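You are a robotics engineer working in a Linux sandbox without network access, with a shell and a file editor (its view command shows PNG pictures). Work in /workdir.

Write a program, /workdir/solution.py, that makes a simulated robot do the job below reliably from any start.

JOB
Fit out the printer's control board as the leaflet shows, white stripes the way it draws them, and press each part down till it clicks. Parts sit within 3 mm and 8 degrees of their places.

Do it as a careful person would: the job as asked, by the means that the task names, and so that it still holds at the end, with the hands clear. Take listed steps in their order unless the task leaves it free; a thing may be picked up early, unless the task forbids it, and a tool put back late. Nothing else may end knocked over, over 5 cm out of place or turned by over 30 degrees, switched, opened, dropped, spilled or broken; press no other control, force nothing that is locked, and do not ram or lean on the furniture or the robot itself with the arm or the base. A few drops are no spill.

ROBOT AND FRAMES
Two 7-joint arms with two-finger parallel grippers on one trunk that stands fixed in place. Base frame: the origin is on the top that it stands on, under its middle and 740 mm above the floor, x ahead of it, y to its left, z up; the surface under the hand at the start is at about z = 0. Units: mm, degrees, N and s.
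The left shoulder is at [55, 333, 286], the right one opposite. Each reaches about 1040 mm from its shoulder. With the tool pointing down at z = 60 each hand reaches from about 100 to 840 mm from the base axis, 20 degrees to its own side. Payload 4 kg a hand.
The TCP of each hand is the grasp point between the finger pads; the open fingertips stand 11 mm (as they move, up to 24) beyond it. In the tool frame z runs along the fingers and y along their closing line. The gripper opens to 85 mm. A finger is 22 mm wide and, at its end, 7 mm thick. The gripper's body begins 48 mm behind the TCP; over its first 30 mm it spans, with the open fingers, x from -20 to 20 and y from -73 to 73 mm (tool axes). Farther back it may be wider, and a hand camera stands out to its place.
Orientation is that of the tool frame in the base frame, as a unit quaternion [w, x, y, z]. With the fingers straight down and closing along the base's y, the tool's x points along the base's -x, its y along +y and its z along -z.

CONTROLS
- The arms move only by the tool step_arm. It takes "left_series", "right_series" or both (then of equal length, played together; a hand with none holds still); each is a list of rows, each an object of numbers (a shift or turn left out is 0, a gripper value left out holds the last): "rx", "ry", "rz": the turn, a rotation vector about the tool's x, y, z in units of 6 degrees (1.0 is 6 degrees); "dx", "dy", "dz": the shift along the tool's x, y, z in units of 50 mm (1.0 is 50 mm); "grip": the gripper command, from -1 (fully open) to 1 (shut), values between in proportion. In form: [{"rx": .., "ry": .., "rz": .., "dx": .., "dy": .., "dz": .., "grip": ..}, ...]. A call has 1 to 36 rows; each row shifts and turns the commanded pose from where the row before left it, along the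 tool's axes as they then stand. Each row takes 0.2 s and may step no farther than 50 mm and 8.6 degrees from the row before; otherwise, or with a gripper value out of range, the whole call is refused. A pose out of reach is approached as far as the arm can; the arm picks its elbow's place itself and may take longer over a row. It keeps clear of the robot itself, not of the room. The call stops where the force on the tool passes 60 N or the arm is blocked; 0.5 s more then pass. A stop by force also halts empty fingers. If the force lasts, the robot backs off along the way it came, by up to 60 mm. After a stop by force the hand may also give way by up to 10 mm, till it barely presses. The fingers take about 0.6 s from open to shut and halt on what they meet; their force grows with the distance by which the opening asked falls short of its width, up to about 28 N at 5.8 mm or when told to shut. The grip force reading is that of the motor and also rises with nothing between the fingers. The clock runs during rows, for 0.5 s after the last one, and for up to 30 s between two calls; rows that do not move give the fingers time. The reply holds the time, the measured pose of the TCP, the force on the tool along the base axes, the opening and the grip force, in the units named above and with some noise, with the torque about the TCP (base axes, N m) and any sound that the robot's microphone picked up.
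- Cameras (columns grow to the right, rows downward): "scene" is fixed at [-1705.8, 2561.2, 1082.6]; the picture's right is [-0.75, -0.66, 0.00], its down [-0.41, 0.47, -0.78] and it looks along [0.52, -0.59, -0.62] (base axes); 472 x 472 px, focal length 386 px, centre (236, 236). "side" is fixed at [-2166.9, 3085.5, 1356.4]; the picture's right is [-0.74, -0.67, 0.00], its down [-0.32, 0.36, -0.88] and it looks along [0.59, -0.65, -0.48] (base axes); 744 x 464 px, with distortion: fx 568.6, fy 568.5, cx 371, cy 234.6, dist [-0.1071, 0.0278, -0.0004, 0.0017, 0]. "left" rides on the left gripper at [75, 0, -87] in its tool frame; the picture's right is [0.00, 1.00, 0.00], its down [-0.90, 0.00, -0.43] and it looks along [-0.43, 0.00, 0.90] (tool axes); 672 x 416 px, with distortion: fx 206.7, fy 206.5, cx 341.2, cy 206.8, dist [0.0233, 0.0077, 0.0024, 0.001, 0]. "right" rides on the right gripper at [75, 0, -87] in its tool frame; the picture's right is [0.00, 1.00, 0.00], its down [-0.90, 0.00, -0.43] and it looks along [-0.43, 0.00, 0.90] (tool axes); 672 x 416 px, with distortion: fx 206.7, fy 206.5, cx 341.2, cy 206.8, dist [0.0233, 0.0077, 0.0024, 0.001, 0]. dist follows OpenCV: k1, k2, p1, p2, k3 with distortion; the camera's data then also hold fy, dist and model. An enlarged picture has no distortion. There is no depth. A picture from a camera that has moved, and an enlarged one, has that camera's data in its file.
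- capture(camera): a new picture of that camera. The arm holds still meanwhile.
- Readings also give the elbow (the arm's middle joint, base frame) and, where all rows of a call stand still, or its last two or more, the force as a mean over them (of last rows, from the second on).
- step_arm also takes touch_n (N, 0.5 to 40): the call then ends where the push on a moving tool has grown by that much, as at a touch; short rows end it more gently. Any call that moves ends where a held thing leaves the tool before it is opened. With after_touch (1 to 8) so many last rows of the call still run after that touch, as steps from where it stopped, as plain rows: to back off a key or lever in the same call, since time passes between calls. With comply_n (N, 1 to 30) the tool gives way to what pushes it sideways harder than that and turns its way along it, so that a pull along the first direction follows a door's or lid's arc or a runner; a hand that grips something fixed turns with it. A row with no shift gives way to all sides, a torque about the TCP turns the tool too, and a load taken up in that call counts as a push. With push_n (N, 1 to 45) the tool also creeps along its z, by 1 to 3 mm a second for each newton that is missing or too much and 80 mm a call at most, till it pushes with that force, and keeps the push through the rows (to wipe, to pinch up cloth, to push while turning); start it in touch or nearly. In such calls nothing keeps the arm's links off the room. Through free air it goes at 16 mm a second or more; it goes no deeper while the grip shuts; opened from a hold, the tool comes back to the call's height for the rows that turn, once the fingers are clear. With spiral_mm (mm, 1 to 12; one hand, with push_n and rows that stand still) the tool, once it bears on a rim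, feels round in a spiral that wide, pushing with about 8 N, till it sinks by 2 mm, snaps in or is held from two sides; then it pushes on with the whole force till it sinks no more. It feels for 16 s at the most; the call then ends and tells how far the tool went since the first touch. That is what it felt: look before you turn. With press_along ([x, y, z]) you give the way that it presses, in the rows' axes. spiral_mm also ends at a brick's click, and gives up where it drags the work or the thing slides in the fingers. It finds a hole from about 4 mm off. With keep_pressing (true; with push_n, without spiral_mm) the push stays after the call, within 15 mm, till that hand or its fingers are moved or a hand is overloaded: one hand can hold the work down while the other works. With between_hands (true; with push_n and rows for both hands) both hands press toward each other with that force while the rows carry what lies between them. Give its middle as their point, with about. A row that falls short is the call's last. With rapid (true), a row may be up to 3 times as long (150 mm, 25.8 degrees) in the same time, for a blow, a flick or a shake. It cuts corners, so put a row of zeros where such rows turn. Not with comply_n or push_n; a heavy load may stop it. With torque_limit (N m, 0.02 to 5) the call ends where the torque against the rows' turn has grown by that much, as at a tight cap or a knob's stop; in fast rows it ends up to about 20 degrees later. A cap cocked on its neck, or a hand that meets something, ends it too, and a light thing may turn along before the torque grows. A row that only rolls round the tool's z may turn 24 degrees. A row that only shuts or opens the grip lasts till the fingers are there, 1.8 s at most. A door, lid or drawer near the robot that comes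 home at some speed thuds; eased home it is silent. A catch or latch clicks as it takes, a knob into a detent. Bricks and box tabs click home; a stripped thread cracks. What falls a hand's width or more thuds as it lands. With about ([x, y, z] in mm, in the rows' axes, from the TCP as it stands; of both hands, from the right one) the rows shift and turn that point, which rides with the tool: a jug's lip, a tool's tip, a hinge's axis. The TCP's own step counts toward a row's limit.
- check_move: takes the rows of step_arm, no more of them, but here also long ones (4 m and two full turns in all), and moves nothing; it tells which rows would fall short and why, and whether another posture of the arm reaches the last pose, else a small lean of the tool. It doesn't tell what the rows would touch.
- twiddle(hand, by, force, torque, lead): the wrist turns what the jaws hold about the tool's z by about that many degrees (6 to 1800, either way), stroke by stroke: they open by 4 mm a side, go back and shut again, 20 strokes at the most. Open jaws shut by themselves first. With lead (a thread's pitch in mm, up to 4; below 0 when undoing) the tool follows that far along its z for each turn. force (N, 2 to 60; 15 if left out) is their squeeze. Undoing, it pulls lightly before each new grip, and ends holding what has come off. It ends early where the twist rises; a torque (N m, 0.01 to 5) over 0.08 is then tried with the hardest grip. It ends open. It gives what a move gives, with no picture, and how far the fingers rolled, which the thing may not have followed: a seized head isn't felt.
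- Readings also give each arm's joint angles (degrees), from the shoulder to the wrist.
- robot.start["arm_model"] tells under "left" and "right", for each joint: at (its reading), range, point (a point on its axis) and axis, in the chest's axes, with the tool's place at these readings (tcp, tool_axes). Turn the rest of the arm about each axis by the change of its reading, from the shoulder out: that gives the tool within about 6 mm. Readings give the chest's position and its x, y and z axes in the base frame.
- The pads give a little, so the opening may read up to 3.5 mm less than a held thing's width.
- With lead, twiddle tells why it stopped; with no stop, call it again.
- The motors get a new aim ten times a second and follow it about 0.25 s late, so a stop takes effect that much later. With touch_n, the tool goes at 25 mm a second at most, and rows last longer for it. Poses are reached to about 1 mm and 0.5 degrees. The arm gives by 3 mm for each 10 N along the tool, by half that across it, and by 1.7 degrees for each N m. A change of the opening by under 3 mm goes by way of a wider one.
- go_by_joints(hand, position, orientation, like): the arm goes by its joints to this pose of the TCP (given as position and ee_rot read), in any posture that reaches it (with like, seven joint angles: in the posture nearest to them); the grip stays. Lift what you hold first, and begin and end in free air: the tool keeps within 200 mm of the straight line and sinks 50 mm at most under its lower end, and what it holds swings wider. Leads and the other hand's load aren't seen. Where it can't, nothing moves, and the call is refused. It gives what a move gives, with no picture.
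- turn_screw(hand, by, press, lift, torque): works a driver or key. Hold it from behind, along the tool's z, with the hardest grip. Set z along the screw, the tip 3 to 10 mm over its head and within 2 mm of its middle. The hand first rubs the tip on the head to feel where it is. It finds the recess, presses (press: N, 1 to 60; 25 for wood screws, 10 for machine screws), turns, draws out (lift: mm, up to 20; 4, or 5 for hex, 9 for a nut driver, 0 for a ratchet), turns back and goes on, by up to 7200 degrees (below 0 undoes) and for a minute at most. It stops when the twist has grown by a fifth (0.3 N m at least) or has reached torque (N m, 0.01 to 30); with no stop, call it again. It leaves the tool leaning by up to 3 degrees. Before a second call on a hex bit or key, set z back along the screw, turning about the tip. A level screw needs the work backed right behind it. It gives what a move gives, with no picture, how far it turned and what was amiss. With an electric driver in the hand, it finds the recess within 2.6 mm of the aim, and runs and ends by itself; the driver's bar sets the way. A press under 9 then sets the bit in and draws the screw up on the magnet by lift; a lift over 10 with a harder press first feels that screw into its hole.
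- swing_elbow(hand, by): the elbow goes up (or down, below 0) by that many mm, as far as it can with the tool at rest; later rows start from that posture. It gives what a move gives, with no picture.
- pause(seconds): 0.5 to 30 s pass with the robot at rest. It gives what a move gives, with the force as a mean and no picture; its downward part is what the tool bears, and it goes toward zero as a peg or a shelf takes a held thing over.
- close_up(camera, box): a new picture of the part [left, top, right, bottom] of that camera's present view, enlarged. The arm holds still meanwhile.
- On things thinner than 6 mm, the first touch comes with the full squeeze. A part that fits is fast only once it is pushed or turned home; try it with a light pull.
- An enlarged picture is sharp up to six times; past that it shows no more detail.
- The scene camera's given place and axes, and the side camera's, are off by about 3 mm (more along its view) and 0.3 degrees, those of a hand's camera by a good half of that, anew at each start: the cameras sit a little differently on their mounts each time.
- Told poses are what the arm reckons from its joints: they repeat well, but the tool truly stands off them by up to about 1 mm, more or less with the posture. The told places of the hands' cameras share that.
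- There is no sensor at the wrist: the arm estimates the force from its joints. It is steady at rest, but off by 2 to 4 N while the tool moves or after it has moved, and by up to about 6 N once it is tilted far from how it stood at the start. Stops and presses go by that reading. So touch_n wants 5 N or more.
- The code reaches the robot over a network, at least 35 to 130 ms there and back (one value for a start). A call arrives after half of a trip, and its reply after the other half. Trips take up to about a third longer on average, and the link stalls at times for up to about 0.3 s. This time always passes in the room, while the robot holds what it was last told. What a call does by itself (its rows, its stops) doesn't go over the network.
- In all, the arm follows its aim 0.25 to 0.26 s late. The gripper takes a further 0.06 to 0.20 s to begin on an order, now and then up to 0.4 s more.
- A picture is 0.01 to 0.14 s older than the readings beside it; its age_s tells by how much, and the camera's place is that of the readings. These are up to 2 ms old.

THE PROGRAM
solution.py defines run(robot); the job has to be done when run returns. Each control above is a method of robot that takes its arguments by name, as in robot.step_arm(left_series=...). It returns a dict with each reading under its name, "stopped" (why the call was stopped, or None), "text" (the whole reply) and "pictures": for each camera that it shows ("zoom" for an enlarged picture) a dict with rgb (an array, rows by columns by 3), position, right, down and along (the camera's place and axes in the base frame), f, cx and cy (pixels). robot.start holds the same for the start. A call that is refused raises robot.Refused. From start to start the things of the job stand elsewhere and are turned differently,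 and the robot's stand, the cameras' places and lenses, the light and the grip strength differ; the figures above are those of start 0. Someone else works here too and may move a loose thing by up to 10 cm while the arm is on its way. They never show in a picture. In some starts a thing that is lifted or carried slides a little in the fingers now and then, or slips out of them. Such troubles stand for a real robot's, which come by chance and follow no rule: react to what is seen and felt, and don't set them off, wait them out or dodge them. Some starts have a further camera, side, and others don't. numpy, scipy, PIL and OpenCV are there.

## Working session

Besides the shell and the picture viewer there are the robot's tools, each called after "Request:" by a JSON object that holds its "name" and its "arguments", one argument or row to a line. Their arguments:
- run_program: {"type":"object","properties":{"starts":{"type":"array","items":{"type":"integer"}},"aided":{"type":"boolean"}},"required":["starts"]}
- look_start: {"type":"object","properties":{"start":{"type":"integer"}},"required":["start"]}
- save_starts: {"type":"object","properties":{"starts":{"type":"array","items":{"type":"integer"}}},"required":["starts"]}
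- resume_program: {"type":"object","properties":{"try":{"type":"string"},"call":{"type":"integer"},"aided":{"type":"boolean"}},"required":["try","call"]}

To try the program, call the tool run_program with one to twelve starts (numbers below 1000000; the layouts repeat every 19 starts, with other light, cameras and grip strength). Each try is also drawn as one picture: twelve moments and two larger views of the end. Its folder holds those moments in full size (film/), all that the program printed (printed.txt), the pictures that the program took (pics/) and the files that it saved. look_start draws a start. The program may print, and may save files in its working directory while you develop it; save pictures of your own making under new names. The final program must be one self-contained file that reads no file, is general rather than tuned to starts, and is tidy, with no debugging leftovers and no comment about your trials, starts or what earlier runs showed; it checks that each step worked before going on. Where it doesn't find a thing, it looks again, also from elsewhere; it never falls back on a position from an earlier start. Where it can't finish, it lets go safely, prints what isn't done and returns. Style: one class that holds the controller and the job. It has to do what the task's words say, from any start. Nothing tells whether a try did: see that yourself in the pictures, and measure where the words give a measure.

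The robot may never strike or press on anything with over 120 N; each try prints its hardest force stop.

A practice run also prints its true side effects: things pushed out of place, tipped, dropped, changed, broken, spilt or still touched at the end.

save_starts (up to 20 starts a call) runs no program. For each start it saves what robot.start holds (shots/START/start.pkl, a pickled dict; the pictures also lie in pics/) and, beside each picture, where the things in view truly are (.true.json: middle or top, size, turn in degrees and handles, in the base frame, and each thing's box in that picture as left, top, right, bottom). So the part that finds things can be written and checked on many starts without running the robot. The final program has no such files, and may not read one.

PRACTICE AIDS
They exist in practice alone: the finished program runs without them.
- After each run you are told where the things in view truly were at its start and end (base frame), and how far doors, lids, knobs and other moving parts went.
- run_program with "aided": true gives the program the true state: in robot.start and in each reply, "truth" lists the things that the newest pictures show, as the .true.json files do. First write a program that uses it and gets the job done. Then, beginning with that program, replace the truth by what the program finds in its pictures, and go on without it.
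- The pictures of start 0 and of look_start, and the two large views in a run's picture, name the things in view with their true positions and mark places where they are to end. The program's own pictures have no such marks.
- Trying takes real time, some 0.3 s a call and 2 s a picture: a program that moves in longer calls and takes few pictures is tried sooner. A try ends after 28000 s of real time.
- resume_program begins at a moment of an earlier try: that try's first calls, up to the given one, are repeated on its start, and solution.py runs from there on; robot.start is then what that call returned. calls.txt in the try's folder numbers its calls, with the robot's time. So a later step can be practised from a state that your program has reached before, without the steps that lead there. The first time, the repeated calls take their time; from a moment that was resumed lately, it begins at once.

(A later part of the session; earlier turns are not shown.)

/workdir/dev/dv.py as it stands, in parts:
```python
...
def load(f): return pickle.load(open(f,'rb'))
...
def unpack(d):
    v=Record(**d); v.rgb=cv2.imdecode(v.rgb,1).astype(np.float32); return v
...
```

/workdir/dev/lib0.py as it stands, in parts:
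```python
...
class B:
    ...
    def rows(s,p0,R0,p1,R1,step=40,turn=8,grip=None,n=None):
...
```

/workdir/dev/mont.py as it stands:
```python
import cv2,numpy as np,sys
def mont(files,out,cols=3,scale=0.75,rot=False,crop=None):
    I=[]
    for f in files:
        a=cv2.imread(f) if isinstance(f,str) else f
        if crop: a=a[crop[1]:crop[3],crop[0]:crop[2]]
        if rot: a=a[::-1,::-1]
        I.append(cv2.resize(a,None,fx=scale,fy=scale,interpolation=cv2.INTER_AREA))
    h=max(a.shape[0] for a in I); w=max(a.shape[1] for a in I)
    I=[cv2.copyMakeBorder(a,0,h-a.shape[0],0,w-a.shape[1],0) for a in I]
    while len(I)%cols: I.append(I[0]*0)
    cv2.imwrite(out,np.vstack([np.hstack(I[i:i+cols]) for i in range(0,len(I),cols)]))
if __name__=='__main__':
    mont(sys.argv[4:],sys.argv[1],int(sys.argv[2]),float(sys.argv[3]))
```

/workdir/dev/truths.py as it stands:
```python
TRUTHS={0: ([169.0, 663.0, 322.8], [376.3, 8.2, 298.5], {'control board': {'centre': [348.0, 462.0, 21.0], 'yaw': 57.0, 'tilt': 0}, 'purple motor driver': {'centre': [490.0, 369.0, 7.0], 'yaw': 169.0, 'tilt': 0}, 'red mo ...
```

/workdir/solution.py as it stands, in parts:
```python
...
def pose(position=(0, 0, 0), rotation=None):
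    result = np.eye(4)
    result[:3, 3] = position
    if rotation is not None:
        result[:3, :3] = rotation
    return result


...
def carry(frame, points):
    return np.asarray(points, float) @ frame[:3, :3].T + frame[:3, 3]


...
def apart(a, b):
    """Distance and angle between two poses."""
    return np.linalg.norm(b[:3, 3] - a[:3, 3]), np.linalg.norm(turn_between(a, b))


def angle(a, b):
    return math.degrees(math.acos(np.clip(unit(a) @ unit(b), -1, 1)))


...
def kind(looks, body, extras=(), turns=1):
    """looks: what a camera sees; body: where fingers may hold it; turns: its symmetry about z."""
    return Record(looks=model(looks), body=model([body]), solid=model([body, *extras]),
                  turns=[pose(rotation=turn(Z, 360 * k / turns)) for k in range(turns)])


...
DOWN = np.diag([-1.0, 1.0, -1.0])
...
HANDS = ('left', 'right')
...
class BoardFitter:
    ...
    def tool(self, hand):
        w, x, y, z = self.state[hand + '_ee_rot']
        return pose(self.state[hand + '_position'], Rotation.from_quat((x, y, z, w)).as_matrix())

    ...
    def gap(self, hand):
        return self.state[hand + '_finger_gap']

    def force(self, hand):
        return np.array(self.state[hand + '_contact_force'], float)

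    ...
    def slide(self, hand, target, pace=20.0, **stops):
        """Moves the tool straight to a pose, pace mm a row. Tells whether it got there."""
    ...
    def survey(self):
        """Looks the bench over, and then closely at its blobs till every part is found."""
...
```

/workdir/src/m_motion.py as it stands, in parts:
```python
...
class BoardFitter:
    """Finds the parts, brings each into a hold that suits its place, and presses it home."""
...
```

```bash
cd /workdir && cat > dev/build.sh <<'E'
#!/bin/bash
# build.sh [dev files...]  -> solution.py
cd /workdir; cat src/[a-z]_*.py > solution.py; for f in "$@"; do cat dev/$f >> solution.py; done; python3 -m py_compile solution.py && python3 -c "import solution" && echo BUILT
E
cat > dev/t_lib.py <<'E'

import pickle,time,traceback
np.set_printoptions(precision=2,suppress=True,linewidth=170)
def tname(p): return {'blue processor module':'processor module','yellow relay':'bed relay','pale fan bridge':'fan bridge'}.get(p.name,p.name)
class Dev(BoardFitter):
    def __init__(s,robot):
        s.L=open('log.txt','w'); s.t0=time.time(); s.out=[]; s.T={}; s.n=0
        super().__init__(robot); s.note(robot.start)
        for name in ('close_up','step_arm','go_by_joints','pause'): s.wrap(name)
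    def wrap(s,name):
        fn=getattr(s.robot,name)
        def call(**k):
            s.n+=1
            try: r=fn(**k)
            except s.robot.Refused as e: s.log('   REFUSED',name,str(e)[:200]); raise
            s.note(r); heard=[l for l in r['text'].split('\n') if l.startswith('heard')]
            if heard or (r.get('stopped') and 'touch' not in str(r['stopped'])): s.log('   !',name,r.get('stopped'),heard)
            return r
        setattr(s.robot,name,call)
    def note(s,r):
        for t in r.get('truth',[]): s.T[t['name']]=t
    def log(s,*a): print('%d|%.0f|%.0f'%(s.n,s.state['time'],time.time()-s.t0),*a,file=s.L,flush=True)
    def st(s,hand,tag=''):
        r=s.state; s.log(tag,'p',s.tool(hand)[:3,3],'F',s.force(hand),'gap',s.gap(hand),r[hand+'_finger_force'],r['stopped'])
    def zoom(s,hand,window):
        v=super().zoom(hand,window); d=dict(vars(v)); d['rgb']=cv2.imencode('.png',v.rgb.astype(np.uint8))[1]; d['call']=s.n; s.out.append(d); v.rec=d; return v
    def scene(s): return dict(board=s.board,trays=s.trays,fixtures=dict(s.fixtures),bench=dict(s.bench),frames=[p.frame for p in s.parts],fitted=[getattr(p,'turned',None) if p.fitted else None for p in s.parts])
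    def save(s): pickle.dump(dict(views=s.out,truth=s.T,start={k:v for k,v in s.robot.start.items() if k!='pictures'},scene=s.scene(),bare=s.bare),open('data.pkl','wb'))
    def part(s,name): return next(p for p in s.parts if p.name==name)
    def layout(s):
        p=np.r_[s.robot.start['left_position'],s.robot.start['right_position']]
        k=min(TRUTHS,key=lambda k:np.linalg.norm(np.r_[TRUTHS[k][0],TRUTHS[k][1]]-p)); s.T={**TRUTHS[k][2],**s.T}; return k
    def desc(s,p,F):
        return '%s c%s up%s yaw%.0f'%(p.name,carry(F,p.kind.looks.middle).round(1),F[2,:3].round(2),math.degrees(math.atan2(F[1,0],F[0,0])))
    def identify(s,view,point,parts):
        A=super().identify(view,point,parts); view.rec.update(point=point,parts=[p.name for p in parts],scene=s.scene(),answers=[(a.part.name,a.frame,a.merit) for a in A])
        if not A: s.log('identify',point.round(),'nothing'); return A
        a=A[0]; o=next((b for b in A if b.part is not a.part),None); q=next((b for b in A if b.part is a.part and min(apart(a.frame@t,b.frame)[1] for t in a.part.kind.turns)>20),None)
        s.log('identify',view.hand,point.round(),s.desc(a.part,a.frame),'m %.2f s %.2f'%(a.merit,a.support),'| other',o and '%s %.2f'%(o.part.name,o.merit),'| alt',q and '%.2f'%q.merit); return A
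    def compare(s):
        for p in s.parts:
            t=s.T[tname(p)]
            if p.frame is None: s.log('CMP MISSING',p.name,t['centre'],t['tilt']); continue
            e=carry(p.frame,p.kind.looks.middle)-t['centre']; tilt=angle(p.frame[:3,2],Z); yaw=(math.degrees(math.atan2(p.frame[1,0],p.frame[0,0]))-t['yaw']); sy=360/len(p.kind.turns); yaw=(yaw+sy/2)%sy-sy/2
            bad=np.linalg.norm(e)>3.5 or abs(tilt-t['tilt'])>5 or (t['tilt']<45 and abs(yaw)>4)
            s.log('CMP','BAD' if bad else 'ok',p.name,t['centre'],'err',e.round(1),'tilt %.1f/%d yaw %.1f'%(tilt,t['tilt'],yaw))
def run(robot):
    f=Dev(robot)
    try: body(f)
    except Exception: f.log(traceback.format_exc()); print('EXC')
    finally: f.save()
E
cat > dev/t3.py <<'E'
def body(f):
    f.log('layout',f.layout())
    for h in HANDS:
        p=f.tool(h)[:3,3]; f.slide(h,pose((min(p[0],420),p[1],360),DOWN),40)
    f.survey(); f.compare()
E
dev/build.sh truths.py t_lib.py t3.py
```

```text
BUILT
```

Request:
{"name": "run_program", "arguments": {
  "starts": [38,39,41]
}}

```text
start 38: the program ran to its end; ended at 317 s after 132 calls; force stops 3, the hardest at 84 N; side effects: none; picture: runs/016_start38/film.png
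truly, at the start (base frame, mm): control board middle [348.0, 462.0, 21.0], turned 57.0 degrees; purple motor driver middle [490.0, 369.0, 7.0], turned 170.0 degrees; red motor driver middle [401.0, 651.0, 11.0], turned 23.0 degrees; orange motor driver middle [212.0, 657.0, 7.0], turned -109.0 degrees; processor module middle [347.0, 301.0, 7.0], turned -136.0 degrees; bed relay middle [165.0, 103.0, 12.0], turned -19.0 degrees; blue fuse middle [467.0, 314.0, 3.0], turned 63.0 degrees; red fuse middle [296.0, 177.0, 7.0], turned -142.0 degrees; green terminal plug middle [426.0, 311.0, 12.0], turned 111.0 degrees; grey terminal plug middle [355.0, 168.0, 16.0], turned -129.0 degrees; purple heat sink middle [507.0, 706.0, 7.0], turned -12.0 degrees; green heat sink middle [175.0, 595.0, 7.0], turned -137.0 degrees; red heat sink middle [245.0, 827.0, 7.0], turned 139.0 degrees; orange heat sink middle [337.0, 846.0, 7.0], turned -125.0 degrees; fan bridge middle [593.0, 814.0, 24.0], turned 103.0 degrees; yellow plug middle [387.0, 22.0, 8.0], turned 0.0 degrees
truly, at the end (base frame, mm): control board middle [348.0, 462.0, 21.0], turned 57.0 degrees; purple motor driver middle [490.0, 369.0, 7.0], turned 170.0 degrees; red motor driver middle [401.0, 651.0, 11.0], turned 23.0 degrees; orange motor driver middle [212.0, 657.0, 7.0], turned -109.0 degrees; processor module middle [347.0, 301.0, 7.0], turned -136.0 degrees; bed relay middle [165.0, 103.0, 12.0], turned -19.0 degrees; blue fuse middle [467.0, 314.0, 3.0], turned 63.0 degrees; red fuse middle [296.0, 177.0, 7.0], turned -142.0 degrees; green terminal plug middle [426.0, 311.0, 12.0], turned 111.0 degrees; grey terminal plug middle [355.0, 168.0, 16.0], turned -129.0 degrees; purple heat sink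 middle [507.0, 706.0, 7.0], turned -12.0 degrees; green heat sink middle [175.0, 595.0, 7.0], turned -137.0 degrees; red heat sink middle [245.0, 827.0, 7.0], turned 139.0 degrees; orange heat sink middle [337.0, 846.0, 7.0], turned -125.0 degrees; fan bridge middle [593.0, 814.0, 24.0], turned 103.0 degrees; right module tray middle [385.0, 196.0, 7.0], turned -89.0 degrees

start 39: the program ran to its end; ended at 214 s after 85 calls; force stops 0; side effects: none; picture: runs/016_start39/film.png
truly, at the start (base frame, mm): control board middle [464.0, 18.0, 21.0], turned -89.0 degrees; red motor driver middle [325.0, 87.0, 7.0], turned -67.0 degrees; orange motor driver middle [299.0, 137.0, 7.0], turned 142.0 degrees; processor module middle [287.0, 11.0, 7.0], turned -97.0 degrees; bed relay middle [571.0, -283.0, 12.0], turned -172.0 degrees; red fuse middle [337.0, -10.0, 3.0], turned 27.0 degrees; green terminal plug middle [244.0, -243.0, 8.0], turned -11.0 degrees; grey terminal plug middle [244.0, -179.0, 8.0], turned 85.0 degrees; purple heat sink middle [651.0, 267.0, 7.0], turned 25.0 degrees; green heat sink middle [233.0, 239.0, 7.0], turned -146.0 degrees; red heat sink middle [271.0, 93.0, 7.0], turned -22.0 degrees; orange heat sink middle [333.0, 453.0, 7.0], turned -30.0 degrees; fan bridge middle [573.0, 422.0, 24.0], turned -127.0 degrees; right module tray middle [391.0, -184.0, 7.0], turned -93.0 degrees; left module tray middle [368.0, 300.0, 7.0], turned -90.0 degrees; board leaflet middle [632.0, 21.0, 133.0], turned -89.0 degrees
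truly, at the end (base frame, mm): control board middle [464.0, 18.0, 21.0], turned -89.0 degrees; red motor driver middle [325.0, 87.0, 7.0], turned -67.0 degrees; orange motor driver middle [299.0, 137.0, 7.0], turned 142.0 degrees; processor module middle [287.0, 11.0, 7.0], turned -97.0 degrees; bed relay middle [571.0, -283.0, 12.0], turned -172.0 degrees; red fuse middle [337.0, -10.0, 3.0], turned 27.0 degrees; green terminal plug middle [244.0, -243.0, 8.0], turned -11.0 degrees; purple heat sink middle [651.0, 267.0, 7.0], turned 25.0 degrees; red heat sink middle [271.0, 93.0, 7.0], turned -22.0 degrees; orange heat sink middle [333.0, 453.0, 7.0], turned -30.0 degrees; fan bridge middle [573.0, 422.0, 24.0], turned -127.0 degrees; left module tray middle [368.0, 300.0, 7.0], turned -90.0 degrees; board leaflet middle [632.0, 21.0, 133.0], turned -89.0 degrees; ring gear middle [593.0, 324.0, -280.0], turned -90.0 degrees; left gear tray middle [508.0, 372.0, -285.0], turned -90.0 degrees; planet carrier middle [608.0, 467.0, -272.0], turned -90.0 degrees

start 41: the program ran to its end; ended at 279 s after 109 calls; force stops 0; side effects: none; picture: runs/016_start41/film.png
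truly, at the start (base frame, mm): control board middle [189.0, -31.0, 21.0], turned 93.0 degrees; purple motor driver middle [327.0, 59.0, 7.0], turned -173.0 degrees; green motor driver middle [388.0, 205.0, 11.0], turned 123.0 degrees; red motor driver middle [253.0, 302.0, 11.0], turned -143.0 degrees; orange motor driver middle [429.0, -52.0, 7.0], turned -151.0 degrees; processor module middle [359.0, -178.0, 15.0], turned 175.0 degrees; bed relay middle [306.0, -372.0, 12.0], turned -15.0 degrees; green terminal plug middle [393.0, -305.0, 16.0], turned -41.0 degrees; purple heat sink middle [331.0, 361.0, 7.0], turned 121.0 degrees; green heat sink middle [418.0, 66.0, 7.0], turned -71.0 degrees; red heat sink middle [399.0, 297.0, 11.0], turned -174.0 degrees; orange heat sink middle [268.0, 430.0, 7.0], turned -151.0 degrees; fan bridge middle [314.0, 118.0, 24.0], turned -4.0 degrees; board leaflet middle [579.0, -12.0, 133.0], turned -89.0 degrees; right module tray middle [316.0, -241.0, 7.0], turned -93.0 degrees; black plug middle [385.0, -430.0, 8.0], turned 0.0 degrees
truly, at the end (base frame, mm): control board middle [189.0, -31.0, 21.0], turned 93.0 degrees; purple motor driver middle [327.0, 59.0, 7.0], turned -173.0 degrees; green motor driver middle [388.0, 205.0, 11.0], turned 123.0 degrees; red motor driver middle [253.0, 302.0, 11.0], turned -143.0 degrees; orange motor driver middle [429.0, -52.0, 7.0], turned -151.0 degrees; processor module middle [359.0, -178.0, 15.0], turned 175.0 degrees; bed relay middle [306.0, -372.0, 12.0], turned -15.0 degrees; green terminal plug middle [393.0, -305.0, 16.0], turned -41.0 degrees; purple heat sink middle [331.0, 361.0, 7.0], turned 121.0 degrees; green heat sink middle [418.0, 66.0, 7.0], turned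 -71.0 degrees; red heat sink middle [399.0, 297.0, 11.0], turned -174.0 degrees; orange heat sink middle [268.0, 430.0, 7.0], turned -151.0 degrees; fan bridge middle [314.0, 118.0, 24.0], turned -4.0 degrees; blue lead middle [313.0, -740.0, 3.0]; red lead middle [361.0, -740.0, 3.0]; black plug middle [385.0, -730.0, 8.0], turned 180.0 degrees
```

```bash
cd /workdir && cat runs/016_start38/log.txt | cut -c1-210; grep -v "CMP ok" runs/016_start39/log.txt | cut -c1-210;  cat runs/016_start41/log.txt | cut -c1-210
```

```text
0|0|8 layout 0
47|78|123 identify left [426. 862.   6.] green motor driver c[424.9 868.4   6.4] up[0.   0.02 1.  ] yaw172 m 0.92 s 0.96 | other purple motor driver 0.61 | alt 0.62
49|84|132 identify left [338. 846.   6.] orange heat sink c[336.6 846.1   7.5] up[-0.01 -0.99 -0.13] yaw-124 m 0.93 s 0.91 | other red heat sink 0.46 | alt 0.90
51|89|141 identify left [246. 826.   6.] red heat sink c[245.1 827.1   6.4] up[-0.02 -0.99 -0.14] yaw-130 m 0.80 s 0.65 | other red fuse 0.57 | alt 0.80
53|95|150 identify left [212. 658.   6.] orange motor driver c[212.6 656.5   6. ] up[0.   0.01 1.  ] yaw-109 m 0.90 s 0.92 | other red motor driver 0.59 | alt 0.50
55|99|157 identify left [176. 596.   6.] green heat sink c[174.7 594.9   6.7] up[-0.03 -1.    0.03] yaw132 m 0.81 s 0.75 | other green terminal plug 0.43 | alt 0.80
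57|106|167 identify left [328. 310.   6.] blue processor module c[343.7 304.1   7.1] up[ 0.01 -0.    1.  ] yaw44 m 0.55 s 0.51 | other None | alt 0.47
59|112|173 identify left [328. 310.   6.] blue processor module c[345.  303.1   9. ] up[0.01 0.2  0.98] yaw43 m 0.62 s 0.60 | other None | alt 0.56
61|117|180 identify left [328. 310.   6.] blue processor module c[342.6 304.5   8.6] up[-0.03  0.21  0.98] yaw53 m 0.43 s 0.29 | other None | alt 0.36
63|122|189 identify left [348. 300.   6.] blue processor module c[347.  301.8   7. ] up[0. 0. 1.] yaw-136 m 0.87 s 0.83 | other None | alt 0.69
66|134|201 identify left [428. 310.   6.] green terminal plug c[425.9 311.   10.9] up[-0.   -0.02  1.  ] yaw112 m 0.91 s 0.89 | other grey terminal plug 0.54 | alt 0.79
68|138|208 identify left [468. 316.   6.] blue fuse c[467.4 313.9   2.9] up[ 1.   -0.02  0.01] yaw-52 m 0.76 s 0.81 | other red fuse 0.39 | alt 0.64
71|146|219 identify left [490. 370.   6.] purple motor driver c[490.  369.4   7. ] up[-0.02 -0.01  1.  ] yaw170 m 0.90 s 0.91 | other red motor driver 0.59 | alt 0.56
73|152|225 identify [420. 254.   6.] nothing
77|161|234 identify [428. 144.   6.] nothing
81|171|244 identify [406. 142.   6.] nothing
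84|178|253 identify left [290. 148.   6.] grey terminal plug c[292.6 150.1  16.4] up[ 0.11 -0.39  0.91] yaw-83 m 0.30 s 0.17 | other None | alt 0.29
86|182|262 identify left [294. 176.   6.] red fuse c[296.6 177.1   7. ] up[ 1.    0.01 -0.01] yaw-91 m 0.77 s 0.95 | other grey terminal plug 0.27 | alt 0.56
88|190|271 identify left [166. 104.   6.] yellow relay c[164.8 103.6  12.2] up[-0.   -0.03  1.  ] yaw160 m 0.95 s 0.96 | other None | alt 0.89
90|196|280 identify left [436.  20.   6.] grey terminal plug c[439.   16.5  11.9] up[0.82 0.56 0.13] yaw158 m 0.70 s 0.45 | other None | alt 0.69
93|204|293 identify left [482.   8.   6.] red motor driver c[486.9   0.1  12.7] up[-0.65 -0.23 -0.72] yaw92 m 0.48 s 0.56 | other None | alt 0.27
96|212|302 identify [482.   8.   6.] nothing
100|220|312 identify left [504.   6.   6.] red motor driver c[507.8   2.7  13.4] up[-0.64  0.22 -0.74] yaw87 m 0.48 s 0.54 | other None | alt 0.42
103|226|320 identify left [504.   6.   6.] red motor driver c[507.3  15.4  12. ] up[ 0.64  0.18 -0.75] yaw-165 m 0.48 s 0.74 | other None | alt 0.35
106|234|329 identify left [504.   6.   6.] red motor driver c[495.7  10.1  13.1] up[ 0.32  0.15 -0.93] yaw-179 m 0.55 s 0.57 | other None | alt 0.45
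110|244|343 identify left [528.   6.   6.] red motor driver c[525.    0.6  11.2] up[ 0.3   0.36 -0.88] yaw-54 m 0.38 s 0.21 | other None | alt 0.36
112|250|351 identify left [532.  40.   6.] red motor driver c[530.1  39.3  16.2] up[-0.59 -0.79 -0.17] yaw92 m 0.34 s 0.50 | other None | alt 0.28
117|264|368 identify left [ 436. -278.    6.] red motor driver c[ 436.1 -279.6   11.5] up[-0.24  0.3  -0.92] yaw0 m 0.62 s 0.54 | other None | alt 0.58
120|274|380 identify left [ 436. -278.    6.] red motor driver c[ 431.3 -279.5   13.6] up[ 0.34  0.05 -0.94] yaw-0 m 0.72 s 0.70 | other None | alt 0.72
125|292|404    ! go_by_joints stopped (right hand): the force on the tool passed its limit at 67 N (the readings are from after the stop); the commanded pose is now the measured one []
126|298|407    ! go_by_joints stopped (right hand): the force on the tool passed its limit at 84 N (the readings are from after the stop); the commanded pose is now the measured one []
127|302|409    ! go_by_joints stopped (right hand): the force on the tool passed its limit at 83 N (the readings are from after the stop); the commanded pose is now the measured one []
132|317|426 identify [624. 232.   6.] nothing
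132|317|426 CMP ok purple motor driver [490.0, 369.0, 7.0] err [-0.1  0.7  0.5] tilt 1.6/0 yaw 0.9
132|317|426 CMP ok green motor driver [425.0, 868.0, 7.0] err [-0.7  0.6  0.4] tilt 1.2/0 yaw -0.8
132|317|426 CMP BAD red motor driver [401.0, 651.0, 11.0] err [  32.7 -932.1   -2.4] tilt 159.8/0 yaw -23.2
132|317|426 CMP ok orange motor driver [213.0, 657.0, 7.0] err [-0.8  0.1  0.2] tilt 0.7/0 yaw 0.1
132|317|426 CMP MISSING purple heat sink [507.0, 706.0, 7.0] 0
132|317|426 CMP BAD green heat sink [175.0, 595.0, 7.0] err [-0.4  0.  -0.1] tilt 88.5/0 yaw -1.2
132|317|426 CMP BAD red heat sink [245.0, 827.0, 7.0] err [-0.5  0.5  0.6] tilt 97.9/0 yaw 0.5
132|317|426 CMP BAD orange heat sink [337.0, 846.0, 7.0] err [-0.4  0.1  0.5] tilt 97.5/0 yaw 0.8
132|317|426 CMP ok blue processor module [347.0, 301.0, 7.0] err [ 0.   0.8 -0. ] tilt 0.1/0 yaw -0.0
132|317|426 CMP ok yellow relay [165.0, 103.0, 12.0] err [-0.2  0.6  0.2] tilt 1.7/0 yaw -1.4
132|317|426 CMP ok blue fuse [468.0, 314.0, 3.0] err [-0.5 -0.1  0. ] tilt 89.4/90 yaw 64.8
132|317|426 CMP ok red fuse [296.0, 177.0, 7.0] err [0.7 0.3 0.3] tilt 90.5/90 yaw 50.6
132|317|426 CMP BAD grey terminal plug [355.0, 168.0, 16.0] err [  84.  -151.5   -4.1] tilt 82.8/0 yaw -72.9
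132|317|426 CMP ok green terminal plug [426.0, 311.0, 12.0] err [ 0.2  0.4 -0.3] tilt 0.9/0 yaw 0.6
132|317|426 CMP ok pale fan bridge [594.0, 814.0, 24.0] err [-0.5 -0.4 -0.5] tilt 0.0/0 yaw -0.2
0|0|9 layout 5
46|74|124 identify left [332. 452.   6.] orange heat sink c[332.6 452.5   6.3] up[-0.01 -0.    1.  ] yaw151 m 0.87 s 0.79 | other red heat sink 0.42 | alt 0.81
48|80|133 identify left [234. 240.   6.] green heat sink c[232.9 239.5   6.4] up[ 0.   -0.01  1.  ] yaw34 m 0.89 s 0.82 | other green terminal plug 0.41 | alt 0.81
51|92|147 identify left [160. 260.   6.] purple motor driver c[160.2 261.9   5.7] up[0.01 0.01 1.  ] yaw39 m 0.90 s 0.86 | other green motor driver 0.60 | alt 0.65
53|97|154 identify left [120. 206.   6.] green motor driver c[118.1 205.9   4.7] up[0.06 0.02 1.  ] yaw59 m 0.84 s 0.79 | other green terminal plug 0.62 | alt 0.48
56|107|166 identify left [272.  92.   6.] red heat sink c[270.4  93.9   6. ] up[-1.  0.  0.] yaw113 m 0.82 s 0.69 | other red fuse 0.51 | alt 0.81
58|111|173 identify left [298. 136.   6.] orange motor driver c[298.4 138.8   6. ] up[0. 0. 1.] yaw142 m 0.94 s 0.98 | other red motor driver 0.65 | alt 0.61
60|116|181 identify left [324.  86.   6.] red motor driver c[324.3  88.6   6.2] up[-0.    0.01  1.  ] yaw-67 m 0.95 s 0.99 | other None | alt 0.67
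62|120|190 identify left [306.   8.   6.] blue processor module c[292.1   8.   11.6] up[-0.06  0.43  0.9 ] yaw-112 m 0.48 s 0.36 | other None | alt 0.46
64|127|196 identify left [306.   8.   6.] blue processor module c[285.9  10.3   6.9] up[0.01 0.01 1.  ] yaw-97 m 0.91 s 0.88 | other None | alt 0.61
66|131|201 identify left [338. -10.   6.] red fuse c[336.5  -9.5   2.3] up[ 1.   -0.04  0.03] yaw-107 m 0.80 s 0.84 | other blue fuse 0.42 | alt 0.60
68|135|207 identify left [186. -70.   6.] blue fuse c[185.2 -68.2   5. ] up[0.99 0.04 0.16] yaw166 m 0.72 s 0.65 | other None | alt 0.70
70|140|214 identify left [ 242. -180.    6.] grey terminal plug c[ 242.5 -178.1    6.7] up[ 0.    1.   -0.02] yaw-94 m 0.75 s 0.81 | other green terminal plug 0.40 | alt 0.67
72|144|221 identify left [ 242. -242.    6.] green terminal plug c[ 243.2 -242.3    7. ] up[-1.    0.04 -0.02] yaw-76 m 0.74 s 0.64 | other None | alt 0.72
75|156|231 identify [ 436. -380.    6.] nothing
77|159|235 identify [ 532. -358.    6.] nothing
80|167|246 identify left [ 574. -284.    6.] yellow relay c[ 570.6 -283.    12.5] up[ 0.01 -0.01  1.  ] yaw7 m 0.98 s 1.00 | other None | alt 0.90
85|213|322 identify left [652. 266.   6.] purple heat sink c[651.  267.4   6.2] up[-0.01 -1.   -0.01] yaw-155 m 0.84 s 0.71 | other None | alt 0.82
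85|213|322 CMP BAD purple motor driver [429.0, 375.0, 7.0] err [-268.3 -112.3    0.3] tilt 0.7/0 yaw -28.9
85|213|322 CMP BAD green motor driver [387.0, 150.0, 11.0] err [-267.4   56.7   -3.4] tilt 3.8/0 yaw -21.6
85|213|322 CMP BAD red motor driver [362.0, 328.0, 7.0] err [ -37.7 -240.1    0.2] tilt 0.4/180 yaw 46.6
85|213|322 CMP BAD orange motor driver [327.0, 57.0, 7.0] err [-28.6  81.1   0.2] tilt 0.2/0 yaw 116.3
85|213|322 CMP BAD purple heat sink [304.0, 96.0, 7.0] err [346.9 171.7  -0.3] tilt 90.4/0 yaw -0.3
85|213|322 CMP BAD green heat sink [417.0, 194.0, 11.0] err [-184.    45.4   -4.4] tilt 0.5/0 yaw -30.9
85|213|322 CMP BAD red heat sink [282.0, -89.0, 7.0] err [-11.6 182.4  -0.3] tilt 89.8/0 yaw 39.3
85|213|322 CMP BAD orange heat sink [303.0, -18.0, 7.0] err [ 29.6 470.7  -0.3] tilt 0.4/0 yaw -36.5
85|213|322 CMP BAD blue processor module [423.0, -384.0, 15.0] err [-136.6  394.3   -7.5] tilt 0.5/12 yaw 103.4
85|213|322 CMP BAD yellow relay [174.0, -157.0, 12.0] err [ 396.7 -126.     0.3] tilt 1.0/0 yaw -64.6
85|213|322 CMP BAD blue fuse [334.0, -165.0, 3.0] err [-149.7   96.8    0.7] tilt 80.9/90 yaw -73.6
85|213|322 CMP BAD red fuse [181.0, -8.0, 3.0] err [156.   -1.5   0.2] tilt 88.0/90 yaw -29.5
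85|213|322 CMP BAD grey terminal plug [225.0, -176.0, 12.0] err [18.5 -2.1 -3.8] tilt 91.3/0 yaw 61.8
85|213|322 CMP BAD green terminal plug [438.0, -186.0, 12.0] err [-193.8  -56.2   -3.5] tilt 91.0/0 yaw -21.9
85|213|322 CMP BAD pale fan bridge [556.0, 316.0, 24.0] err [ 15.6 106.7  -0.4] tilt 0.0/0 yaw -64.2
0|0|8 layout 3
47|77|122 identify left [268. 432.   6.] orange heat sink c[268.4 430.9   6.9] up[ 0. -0.  1.] yaw119 m 0.87 s 0.82 | other red heat sink 0.45 | alt 0.80
49|82|129 identify left [332. 362.   6.] purple heat sink c[331.6 361.1   6.6] up[ 0.   -0.01  1.  ] yaw122 m 0.91 s 0.87 | other green heat sink 0.44 | alt 0.76
51|86|137 identify left [400. 298.   6.] red heat sink c[399.7 297.   10.3] up[0.01 0.01 1.  ] yaw6 m 0.74 s 0.59 | other red fuse 0.56 | alt 0.74
53|91|144 identify left [388. 206.   6.] green motor driver c[389.2 205.1  11.3] up[ 0.03 -0.03 -1.  ] yaw-57 m 0.79 s 0.86 | other purple motor driver 0.78 | alt 0.75
55|97|153 identify left [388. 206.   6.] green motor driver c[388.3 205.2   9.9] up[-0. -0. -1.] yaw123 m 0.80 s 0.87 | other purple motor driver 0.79 | alt 0.79
57|103|162 identify left [388. 206.   6.] purple motor driver c[389.  204.7  10.6] up[ 0.02  0.06 -1.  ] yaw122 m 0.77 s 0.85 | other green motor driver 0.77 | alt 0.73
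59|108|169 identify left [418.  66.   6.] green heat sink c[417.3  65.2   9.6] up[-0.1  -0.74 -0.66] yaw-69 m 0.86 s 0.83 | other green terminal plug 0.38 | alt 0.83
61|113|176 identify left [326.  60.   6.] purple motor driver c[327.9  58.    6.6] up[-0.01  0.01  1.  ] yaw-173 m 0.95 s 0.99 | other green motor driver 0.66 | alt 0.63
63|118|183 identify left [426. -50.   6.] orange motor driver c[429.5 -52.2   8.1] up[ 0.01 -0.02  1.  ] yaw-150 m 0.94 s 0.99 | other red motor driver 0.64 | alt 0.74
65|123|192 identify left [ 356. -178.    6.] blue processor module c[ 359.7 -178.    15.3] up[-0.   -0.21  0.98] yaw175 m 0.77 s 0.92 | other None | alt 0.51
67|129|200 identify left [ 390. -306.    6.] green terminal plug c[ 393.5 -305.2   15.6] up[ 0.   -0.01  1.  ] yaw-41 m 0.81 s 0.93 | other grey terminal plug 0.48 | alt 0.63
69|134|207 identify left [ 304. -372.    6.] yellow relay c[ 306.4 -371.9   13.6] up[ 0.01 -0.    1.  ] yaw-15 m 0.96 s 0.97 | other None | alt 0.87
72|144|218 identify left [ 384. -428.    6.] green motor driver c[ 386.4 -429.6   10.6] up[-0.05  0.85 -0.53] yaw-1 m 0.68 s 0.69 | other red motor driver 0.68 | alt 0.67
80|166|239 identify right [ 384. -428.    6.] green motor driver c[ 383.3 -429.1    9.2] up[ 0.39  0.15 -0.91] yaw1 m 0.62 s 0.55 | other red motor driver 0.62 | alt 0.62
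83|175|248 identify right [ 384. -428.    6.] grey terminal plug c[ 385.7 -437.8   14.7] up[ 0.39 -0.03  0.92] yaw-72 m 0.57 s 0.31 | other None | alt 0.55
86|181|257 identify right [ 478. -414.    6.] green motor driver c[ 474.  -417.6   10.3] up[-0.52 -0.05 -0.85] yaw26 m 0.38 s 0.19 | other red motor driver 0.38 | alt 0.36
89|193|269 identify right [ 202. -290.    6.] grey terminal plug c[ 209.5 -290.2   13.2] up[-1.   -0.   -0.02] yaw-92 m 0.75 s 0.73 | other None | alt 0.75
91|198|278 identify right [ 160. -198.    6.] blue fuse c[ 159.8 -201.4    3.5] up[ 0.98 -0.16  0.09] yaw-71 m 0.65 s 0.63 | other red fuse 0.34 | alt 0.65
93|202|285 identify right [ 210. -180.    6.] red fuse c[ 216.1 -181.4    7.3] up[-0.97 -0.02  0.22] yaw170 m 0.68 s 0.75 | other None | alt 0.66
96|212|298 identify right [252. 302.   6.] red motor driver c[251.7 301.3   9.6] up[-0.02 -0.04 -1.  ] yaw-143 m 0.84 s 0.93 | other green motor driver 0.83 | alt 0.78
98|218|306 identify right [252. 302.   6.] green motor driver c[252.6 300.5   9.5] up[ 0.09  0.1  -0.99] yaw38 m 0.91 s 1.00 | other red motor driver 0.91 | alt 0.89
100|227|317 identify right [252. 302.   6.] red motor driver c[251.1 299.8  10.2] up[ 0.03  0.01 -1.  ] yaw38 m 0.76 s 0.98 | other green motor driver 0.74 | alt 0.75
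105|272|385 identify [ 518. -768.    6.] nothing
107|274|390 identify right [ 496. -766.    6.] green motor driver c[ 501.3 -761.8   12.9] up[-0.99 -0.15  0.07] yaw-131 m 0.36 s 0.21 | other None | alt 0.35
109|279|397 identify right [ 386. -732.    6.] green motor driver c[ 380.4 -730.4   14.8] up[ 0.39 -0.3  -0.87] yaw0 m 0.74 s 0.73 | other None | alt 0.71
109|279|398 CMP ok purple motor driver [327.0, 59.0, 7.0] err [ 0.5 -1.2  0.3] tilt 0.8/0 yaw -0.2
109|279|398 CMP BAD green motor driver [388.0, 205.0, 11.0] err [  -6.2 -934.5    1. ] tilt 150.2/180 yaw -123.0
109|279|398 CMP ok red motor driver [253.0, 302.0, 11.0] err [-1.6 -1.9 -0.1] tilt 178.4/180 yaw -179.4
109|279|398 CMP ok orange motor driver [429.0, -52.0, 7.0] err [1.  0.  0.2] tilt 1.1/0 yaw 1.1
109|279|398 CMP ok purple heat sink [331.0, 361.0, 7.0] err [ 0.6  0.1 -0.4] tilt 0.4/0 yaw 0.5
109|279|398 CMP BAD green heat sink [418.0, 66.0, 7.0] err [-0.8 -0.9  2.9] tilt 131.6/0 yaw 2.0
109|279|398 CMP ok red heat sink [399.0, 297.0, 11.0] err [ 0.8  0.2 -0.4] tilt 0.8/0 yaw 0.4
109|279|398 CMP ok orange heat sink [268.0, 430.0, 7.0] err [ 0.3  0.7 -0.4] tilt 0.2/0 yaw 0.4
109|279|398 CMP BAD blue processor module [359.0, -178.0, 15.0] err [-1.9 -1.4  4.6] tilt 12.1/12 yaw -0.4
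109|279|398 CMP ok yellow relay [306.0, -372.0, 12.0] err [ 1.3 -0.3  0.1] tilt 0.6/0 yaw -0.3
109|279|398 CMP ok blue fuse [160.0, -200.0, 3.0] err [ 0.1 -1.9  1.5] tilt 85.0/90 yaw 63.6
109|279|398 CMP BAD red fuse [211.0, -181.0, 9.0] err [ 5.2 -0.7 -1.2] tilt 77.2/107 yaw -6.5
109|279|398 CMP ok grey terminal plug [211.0, -290.0, 12.0] err [-1.5  0.2  0.5] tilt 91.3/90 yaw 137.4
109|279|398 CMP ok green terminal plug [393.0, -305.0, 16.0] err [ 0.3 -0.2 -0.1] tilt 0.8/0 yaw -0.5
109|279|398 CMP ok pale fan bridge [314.0, 118.0, 24.0] err [ 0.5  1.6 -0.5] tilt 0.0/0 yaw -0.4
```

```bash
cd /workdir && cat runs/016_start38/printed.txt | tail -5; grep -n -i "force\|stop" runs/016_start38/calls.txt | cut -c1-300 | head; head -c 1500 runs/016_start38/calls.txt
```

```text
1 6.9 s step_arm
2 8.0 s step_arm
3 10.3 s go_by_joints
4 14.2 s go_by_joints
5 14.2 s close_up
6 14.3 s close_up
7 14.4 s close_up
8 14.5 s close_up
9 14.6 s close_up
10 14.6 s close_up
11 18.0 s go_by_joints
12 18.0 s close_up
13 18.1 s close_up
14 18.1 s close_up
15 18.2 s close_up
16 26.3 s go_by_joints
17 26.4 s close_up
18 26.4 s close_up
19 26.5 s close_up
20 26.6 s close_up
21 29.6 s go_by_joints
22 29.7 s close_up
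23 29.7 s close_up
24 29.8 s close_up
25 29.9 s close_up
26 33.4 s go_by_joints
27 37.0 s go_by_joints
28 48.2 s go_by_joints
29 48.2 s close_up
30 48.3 s close_up
31 48.5 s close_up
32 48.6 s close_up
33 48.6 s close_up
34 48.7 s close_up
35 57.4 s go_by_joints
36 57.4 s close_up
37 57.5 s close_up
38 57.5 s close_up
39 57.6 s close_up
40 60.5 s go_by_joints
41 60.6 s close_up
42 60.6 s close_up
43 60.7 s close_up
44 60.7 s close_up
45 76.5 s go_by_joints
46 78.2 s go_by_joints
47 78.2 s close_up
48 83.7 s go_by_joints
49 83.7 s close_up
50 88.8 s go_by_joints
51 88.9 s close_up
52 95.0 s go_by_joints
53 95.0 s close_up
54 99.2 s go_by_joints
55 99.3 s close_up
56 106.3 s go_by_joints
57 106.4 s close_up
58 111.7 s go_by_joints
59 111.7 s close_up
60 116.8 s go_by_joints
61 116.8 s close_up
62 122.4 s go_by_joints
63 122.4 s close_up
64 132.0 s go_by_joints
65 133.7 s go_by_joints
66 133.8 s close_up
67 137.9 s go_by_joints
68 138.0 s close_up
69 143.4 s go_by_joints
70 146.4 s go_by_joints
71 146.4 s close_up
72 151.9 s go_by_joints
73 152.0 s close_up
74
```

```bash
cd /workdir && sed -n 118,132p runs/016_start38/calls.txt; ls runs/016_start38 runs/016_start38/film; cat runs/016_start38/printed.txt | head; cat > dev/od.py <<'E'
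exec(open('/workdir/dev/dv.py').read())
exec(open('/workdir/dev/truths.py').read())
def tname(p): return {'blue processor module':'processor module','yellow relay':'bed relay','pale fan bridge':'fan bridge'}.get(p.name,p.name)
class Fake: Refused=Exception
_F={}
def fitter(d):
    if 'f' not in _F:
        r=Fake(); r.start=load('/workdir/runs/010_start19/survey.pkl')['start']; _F['f']=BoardFitter(r)
    f=_F['f']; f.state=d['start']; f.bare=d.get('bare'); return f
def setscene(f,s):
    f.board,f.trays,f.fixtures,f.bench=s['board'],s['trays'],dict(s['fixtures']),s['bench']
    for p,F,t in zip(f.parts,s['frames'],s['fitted']): p.frame=F; p.fitted=t is not None; p.turned=t
def rd(run): return load(glob.glob(f'/workdir/runs/{run}*/data.pkl')[0])
def bgr(v,g=1): return np.clip(v.rgb[...,::-1]*g,0,255).astype(np.uint8)
E
cat > /tmp/v.py <<'E'
exec(open('/workdir/dev/od.py').read())
d=rd('016_start38'); f=fitter(d); setscene(f,d['scene'])
for v in d['views'][-4:]: print(v['call'],v['hand'],v['tool'][:3,3],v['tool'][:3,2])
s=f.fixtures['tall'].shape
for top in (50,130,240,350):
    m=s.high[:,2]==top; print(top,[(lo[:2].round(),hi[:2].round()) for lo,hi in zip(s.low[m],s.high[m]) if (hi-lo)[1]>40][:8])
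print(f.fixtures['wall'].frame)
V=[unpack(v) for v in d['views'][2:18]]
ims=[bgr(v) for v in V]; rows=[]
for i in range(0,16,4):
    a=ims[i:i+4]; rows.append(cv2.resize(np.vstack([np.hstack([a[0],a[2]]),np.hstack([a[1],a[3]])]),None,fx=.45,fy=.45,interpolation=cv2.INTER_AREA))
cv2.imwrite('pics/m.png',np.vstack([np.hstack(rows[:2]),np.hstack(rows[2:4])]))
E
python3 /tmp/v.py
```

```text
118 269.7 s go_by_joints
119 273.9 s go_by_joints
120 273.9 s close_up
121 282.2 s go_by_joints
122 284.8 s go_by_joints
123 287.4 s go_by_joints
124 291.9 s go_by_joints
125 298.2 s go_by_joints
126 301.7 s go_by_joints
127 303.7 s go_by_joints
128 309.7 s go_by_joints
129 312.4 s go_by_joints
130 315.1 s go_by_joints
131 317.4 s go_by_joints
132 317.4 s close_up
runs/016_start38:
calls.txt
data.pkl
film
film.png
log.txt
pics
printed.txt
solution.py

runs/016_start38/film:
00_0s.png
01_26s.png
02_48s.png
03_84s.png
04_95s.png
05_132s.png
06_152s.png
07_182s.png
08_208s.png
09_244s.png
10_274s.png
11_317s.png
112 left [531.7  49.2  96.2] [-0.   -0.2  -0.98]
117 left [ 442.7 -272.4  101.4] [-0.09 -0.19 -0.98]
120 left [ 370.7 -240.2   55.8] [ 0.66 -0.38 -0.64]
132 right [624.2 178.4  79.3] [-0.    0.5  -0.87]
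50 [(array([ 467., -559.]), array([ 539., -493.])), (array([ 671., -529.]), array([743., -91.])), (array([ 653., -523.]), array([743., -91.])), (array([ 629., -517.]), array([743., -91.])), (array([ 611., -511.]), array([743., -91.])), (array([ 605., -505.]), array([743., -91.])), (array([ 581., -499.]), array([743., -91.])), (array([ 743., -295.]), array([749., -91.]))]
130 [(array([ 509., -559.]), array([ 539., -493.])), (array([ 713., -529.]), array([743., -91.])), (array([ 695., -523.]), array([743., -91.])), (array([ 671., -517.]), array([743., -91.])), (array([ 653., -511.]), array([743., -91.])), (array([ 647., -505.]), array([743., -91.])), (array([ 623., -499.]), array([743., -91.])), (array([ 743., -295.]), array([749., -91.]))]
240 [(array([ 719., -517.]), array([743., -91.])), (array([ 701., -511.]), array([743., -91.])), (array([ 695., -505.]), array([743., -91.])), (array([ 671., -499.]), array([743., -91.])), (array([ 743., -295.]), array([749., -91.])), (array([617., 239.]), array([725., 665.])), (array([725., 257.]), array([731., 647.])), (array([731., 281.]), array([749., 413.]))]
350 [(array([ 737., -505.]), array([743., -91.])), (array([ 713., -499.]), array([743., -91.])), (array([ 743., -295.]), array([749., -91.])), (array([659., 239.]), array([725., 665.])), (array([725., 257.]), array([731., 647.])), (array([731., 281.]), array([749., 413.])), (array([731., 413.]), array([743., 647.]))]
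[[   1.    0.    0.  748.]
 [  -0.    1.    0. -780.]
 [   0.    0.    1.    0.]
 [   0.    0.    0.    1.]]
```

View /workdir/pics/m.png

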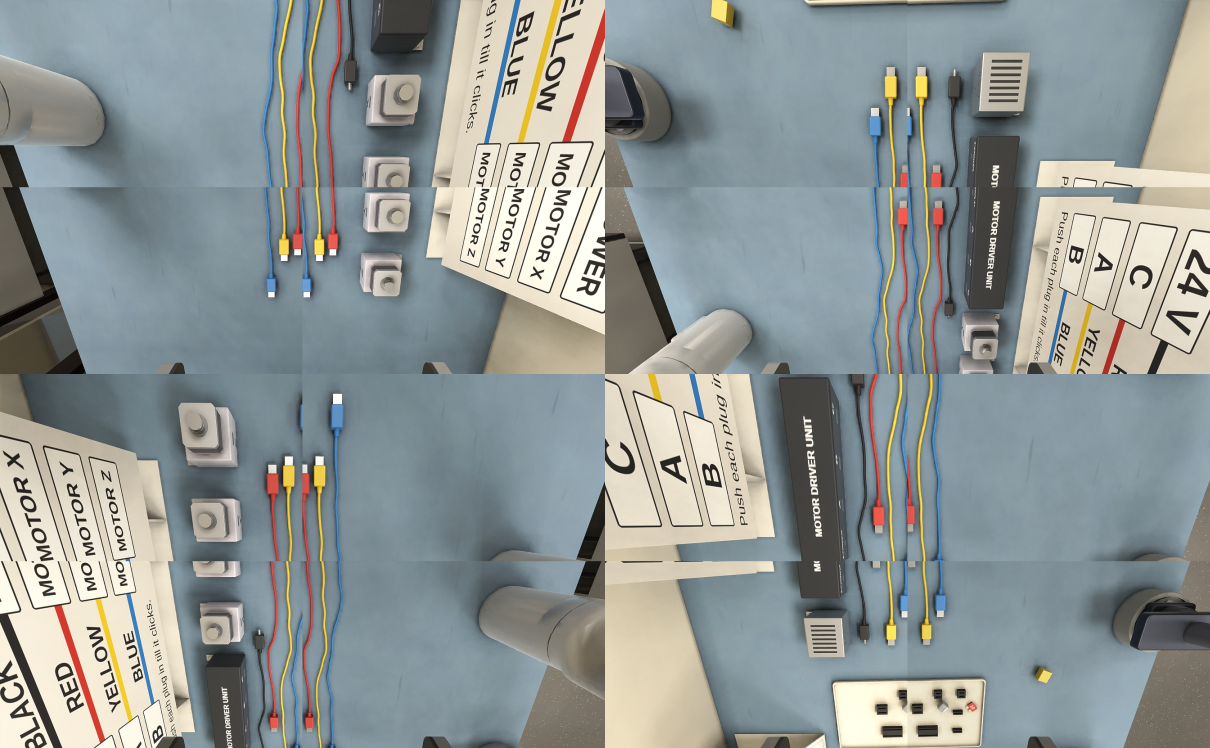

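```bash
cd /workdir && cat > solution.py <<'E'
def run(robot):
    s=robot.start
    print({k:v for k,v in s.items() if k.startswith(('right','left_pos','left_elb'))})
    robot.capture(camera='right'); robot.capture(camera='scene')
E
python3 - <<'E'
exec(open('/workdir/dev/truths.py').read())
for k,(a,b,T) in TRUTHS.items():
    for n in T:
        if 'chart' in n or 'unit' in n: print(k,n,T[n])
E
```

```text
0 wiring chart {'centre': [642.0, -290.0, 174.0], 'yaw': -90.0, 'tilt': 0}
2 wiring chart {'centre': [542.0, -590.0, 174.0], 'yaw': -90.0, 'tilt': 0}
10 wiring chart {'centre': [642.0, -490.0, 174.0], 'yaw': -90.0, 'tilt': 0}
```

Request:
{"name": "resume_program", "arguments": {
  "try": "016_start38",
  "call": 125
}}

```text
start 38: the program ran to its end; ended at 298 s after 2 calls; force stops 1, the hardest at 67 N; side effects: none; picture: runs/017_start38/film.png
truly, at the start (base frame, mm): control board middle [348.0, 462.0, 21.0], turned 57.0 degrees; purple motor driver middle [490.0, 369.0, 7.0], turned 170.0 degrees; red motor driver middle [401.0, 651.0, 11.0], turned 23.0 degrees; orange motor driver middle [212.0, 657.0, 7.0], turned -109.0 degrees; processor module middle [347.0, 301.0, 7.0], turned -136.0 degrees; bed relay middle [165.0, 103.0, 12.0], turned -19.0 degrees; blue fuse middle [467.0, 314.0, 3.0], turned 63.0 degrees; red fuse middle [296.0, 177.0, 7.0], turned -142.0 degrees; green terminal plug middle [426.0, 311.0, 12.0], turned 111.0 degrees; grey terminal plug middle [355.0, 168.0, 16.0], turned -129.0 degrees; purple heat sink middle [507.0, 706.0, 7.0], turned -12.0 degrees; green heat sink middle [175.0, 595.0, 7.0], turned -137.0 degrees; red heat sink middle [245.0, 827.0, 7.0], turned 139.0 degrees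; orange heat sink middle [337.0, 846.0, 7.0], turned -125.0 degrees; fan bridge middle [593.0, 814.0, 24.0], turned 103.0 degrees; yellow plug middle [387.0, 22.0, 8.0], turned 0.0 degrees
truly, at the end (base frame, mm): control board middle [348.0, 462.0, 21.0], turned 57.0 degrees; red motor driver middle [401.0, 651.0, 11.0], turned 23.0 degrees; orange motor driver middle [212.0, 657.0, 7.0], turned -109.0 degrees; processor module middle [347.0, 301.0, 7.0], turned -136.0 degrees; bed relay middle [165.0, 103.0, 12.0], turned -19.0 degrees; blue fuse middle [467.0, 314.0, 3.0], turned 63.0 degrees; red fuse middle [296.0, 177.0, 7.0], turned -142.0 degrees; green terminal plug middle [426.0, 311.0, 12.0], turned 111.0 degrees; grey terminal plug middle [355.0, 168.0, 16.0], turned -129.0 degrees; purple heat sink middle [507.0, 706.0, 7.0], turned -12.0 degrees; green heat sink middle [175.0, 595.0, 7.0], turned -137.0 degrees; red heat sink middle [245.0, 827.0, 7.0], turned 139.0 degrees; orange heat sink middle [337.0, 846.0, 7.0], turned -125.0 degrees; fan bridge middle [593.0, 814.0, 24.0], turned 103.0 degrees; blue plug middle [363.0, -552.0, 8.0], turned 180.0 degrees; yellow plug middle [387.0, -482.0, 8.0], turned 180.0 degrees
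{'left_position': [100.7, 709.5, 299.5], 'left_elbow': [63.9, 411.2, 699.1], 'right_position': [379.3, -728.4, 230.1], 'right_ee_rot': [0.143, -0.684, 0.697, -0.159], 'right_contact_force': [-1.7, 1.9, 2.9], 'right_ft_torque': [-0.26, 0.11, 0.02], 'right_finger_gap': 85.2, 'right_finger_force': 0.1, 'right_joint angles': [-65.3, 23.1, -1.5, 97.9, -27.8, 49.7, -10.7], 'right_elbow': [124.1, -482.2, 673.0]}
```

```bash
cd /workdir && ls runs/017_start38/pics && python3 - <<'E'
import cv2,glob,numpy as np
P=sorted(glob.glob('runs/017_start38/pics/*.png')); a=cv2.imread([p for p in P if 'right' in p][-1]); b=cv2.imread([p for p in P if 'scene' in p][-1])
b=cv2.resize(b[60:260,150:400],None,fx=2.08,fy=2.08,interpolation=cv2.INTER_CUBIC)
cv2.imwrite('pics/m.png',np.hstack([a,b[:416]]))
E
```

```text
153_right.json
153_right.png
154_scene.json
154_scene.png
```

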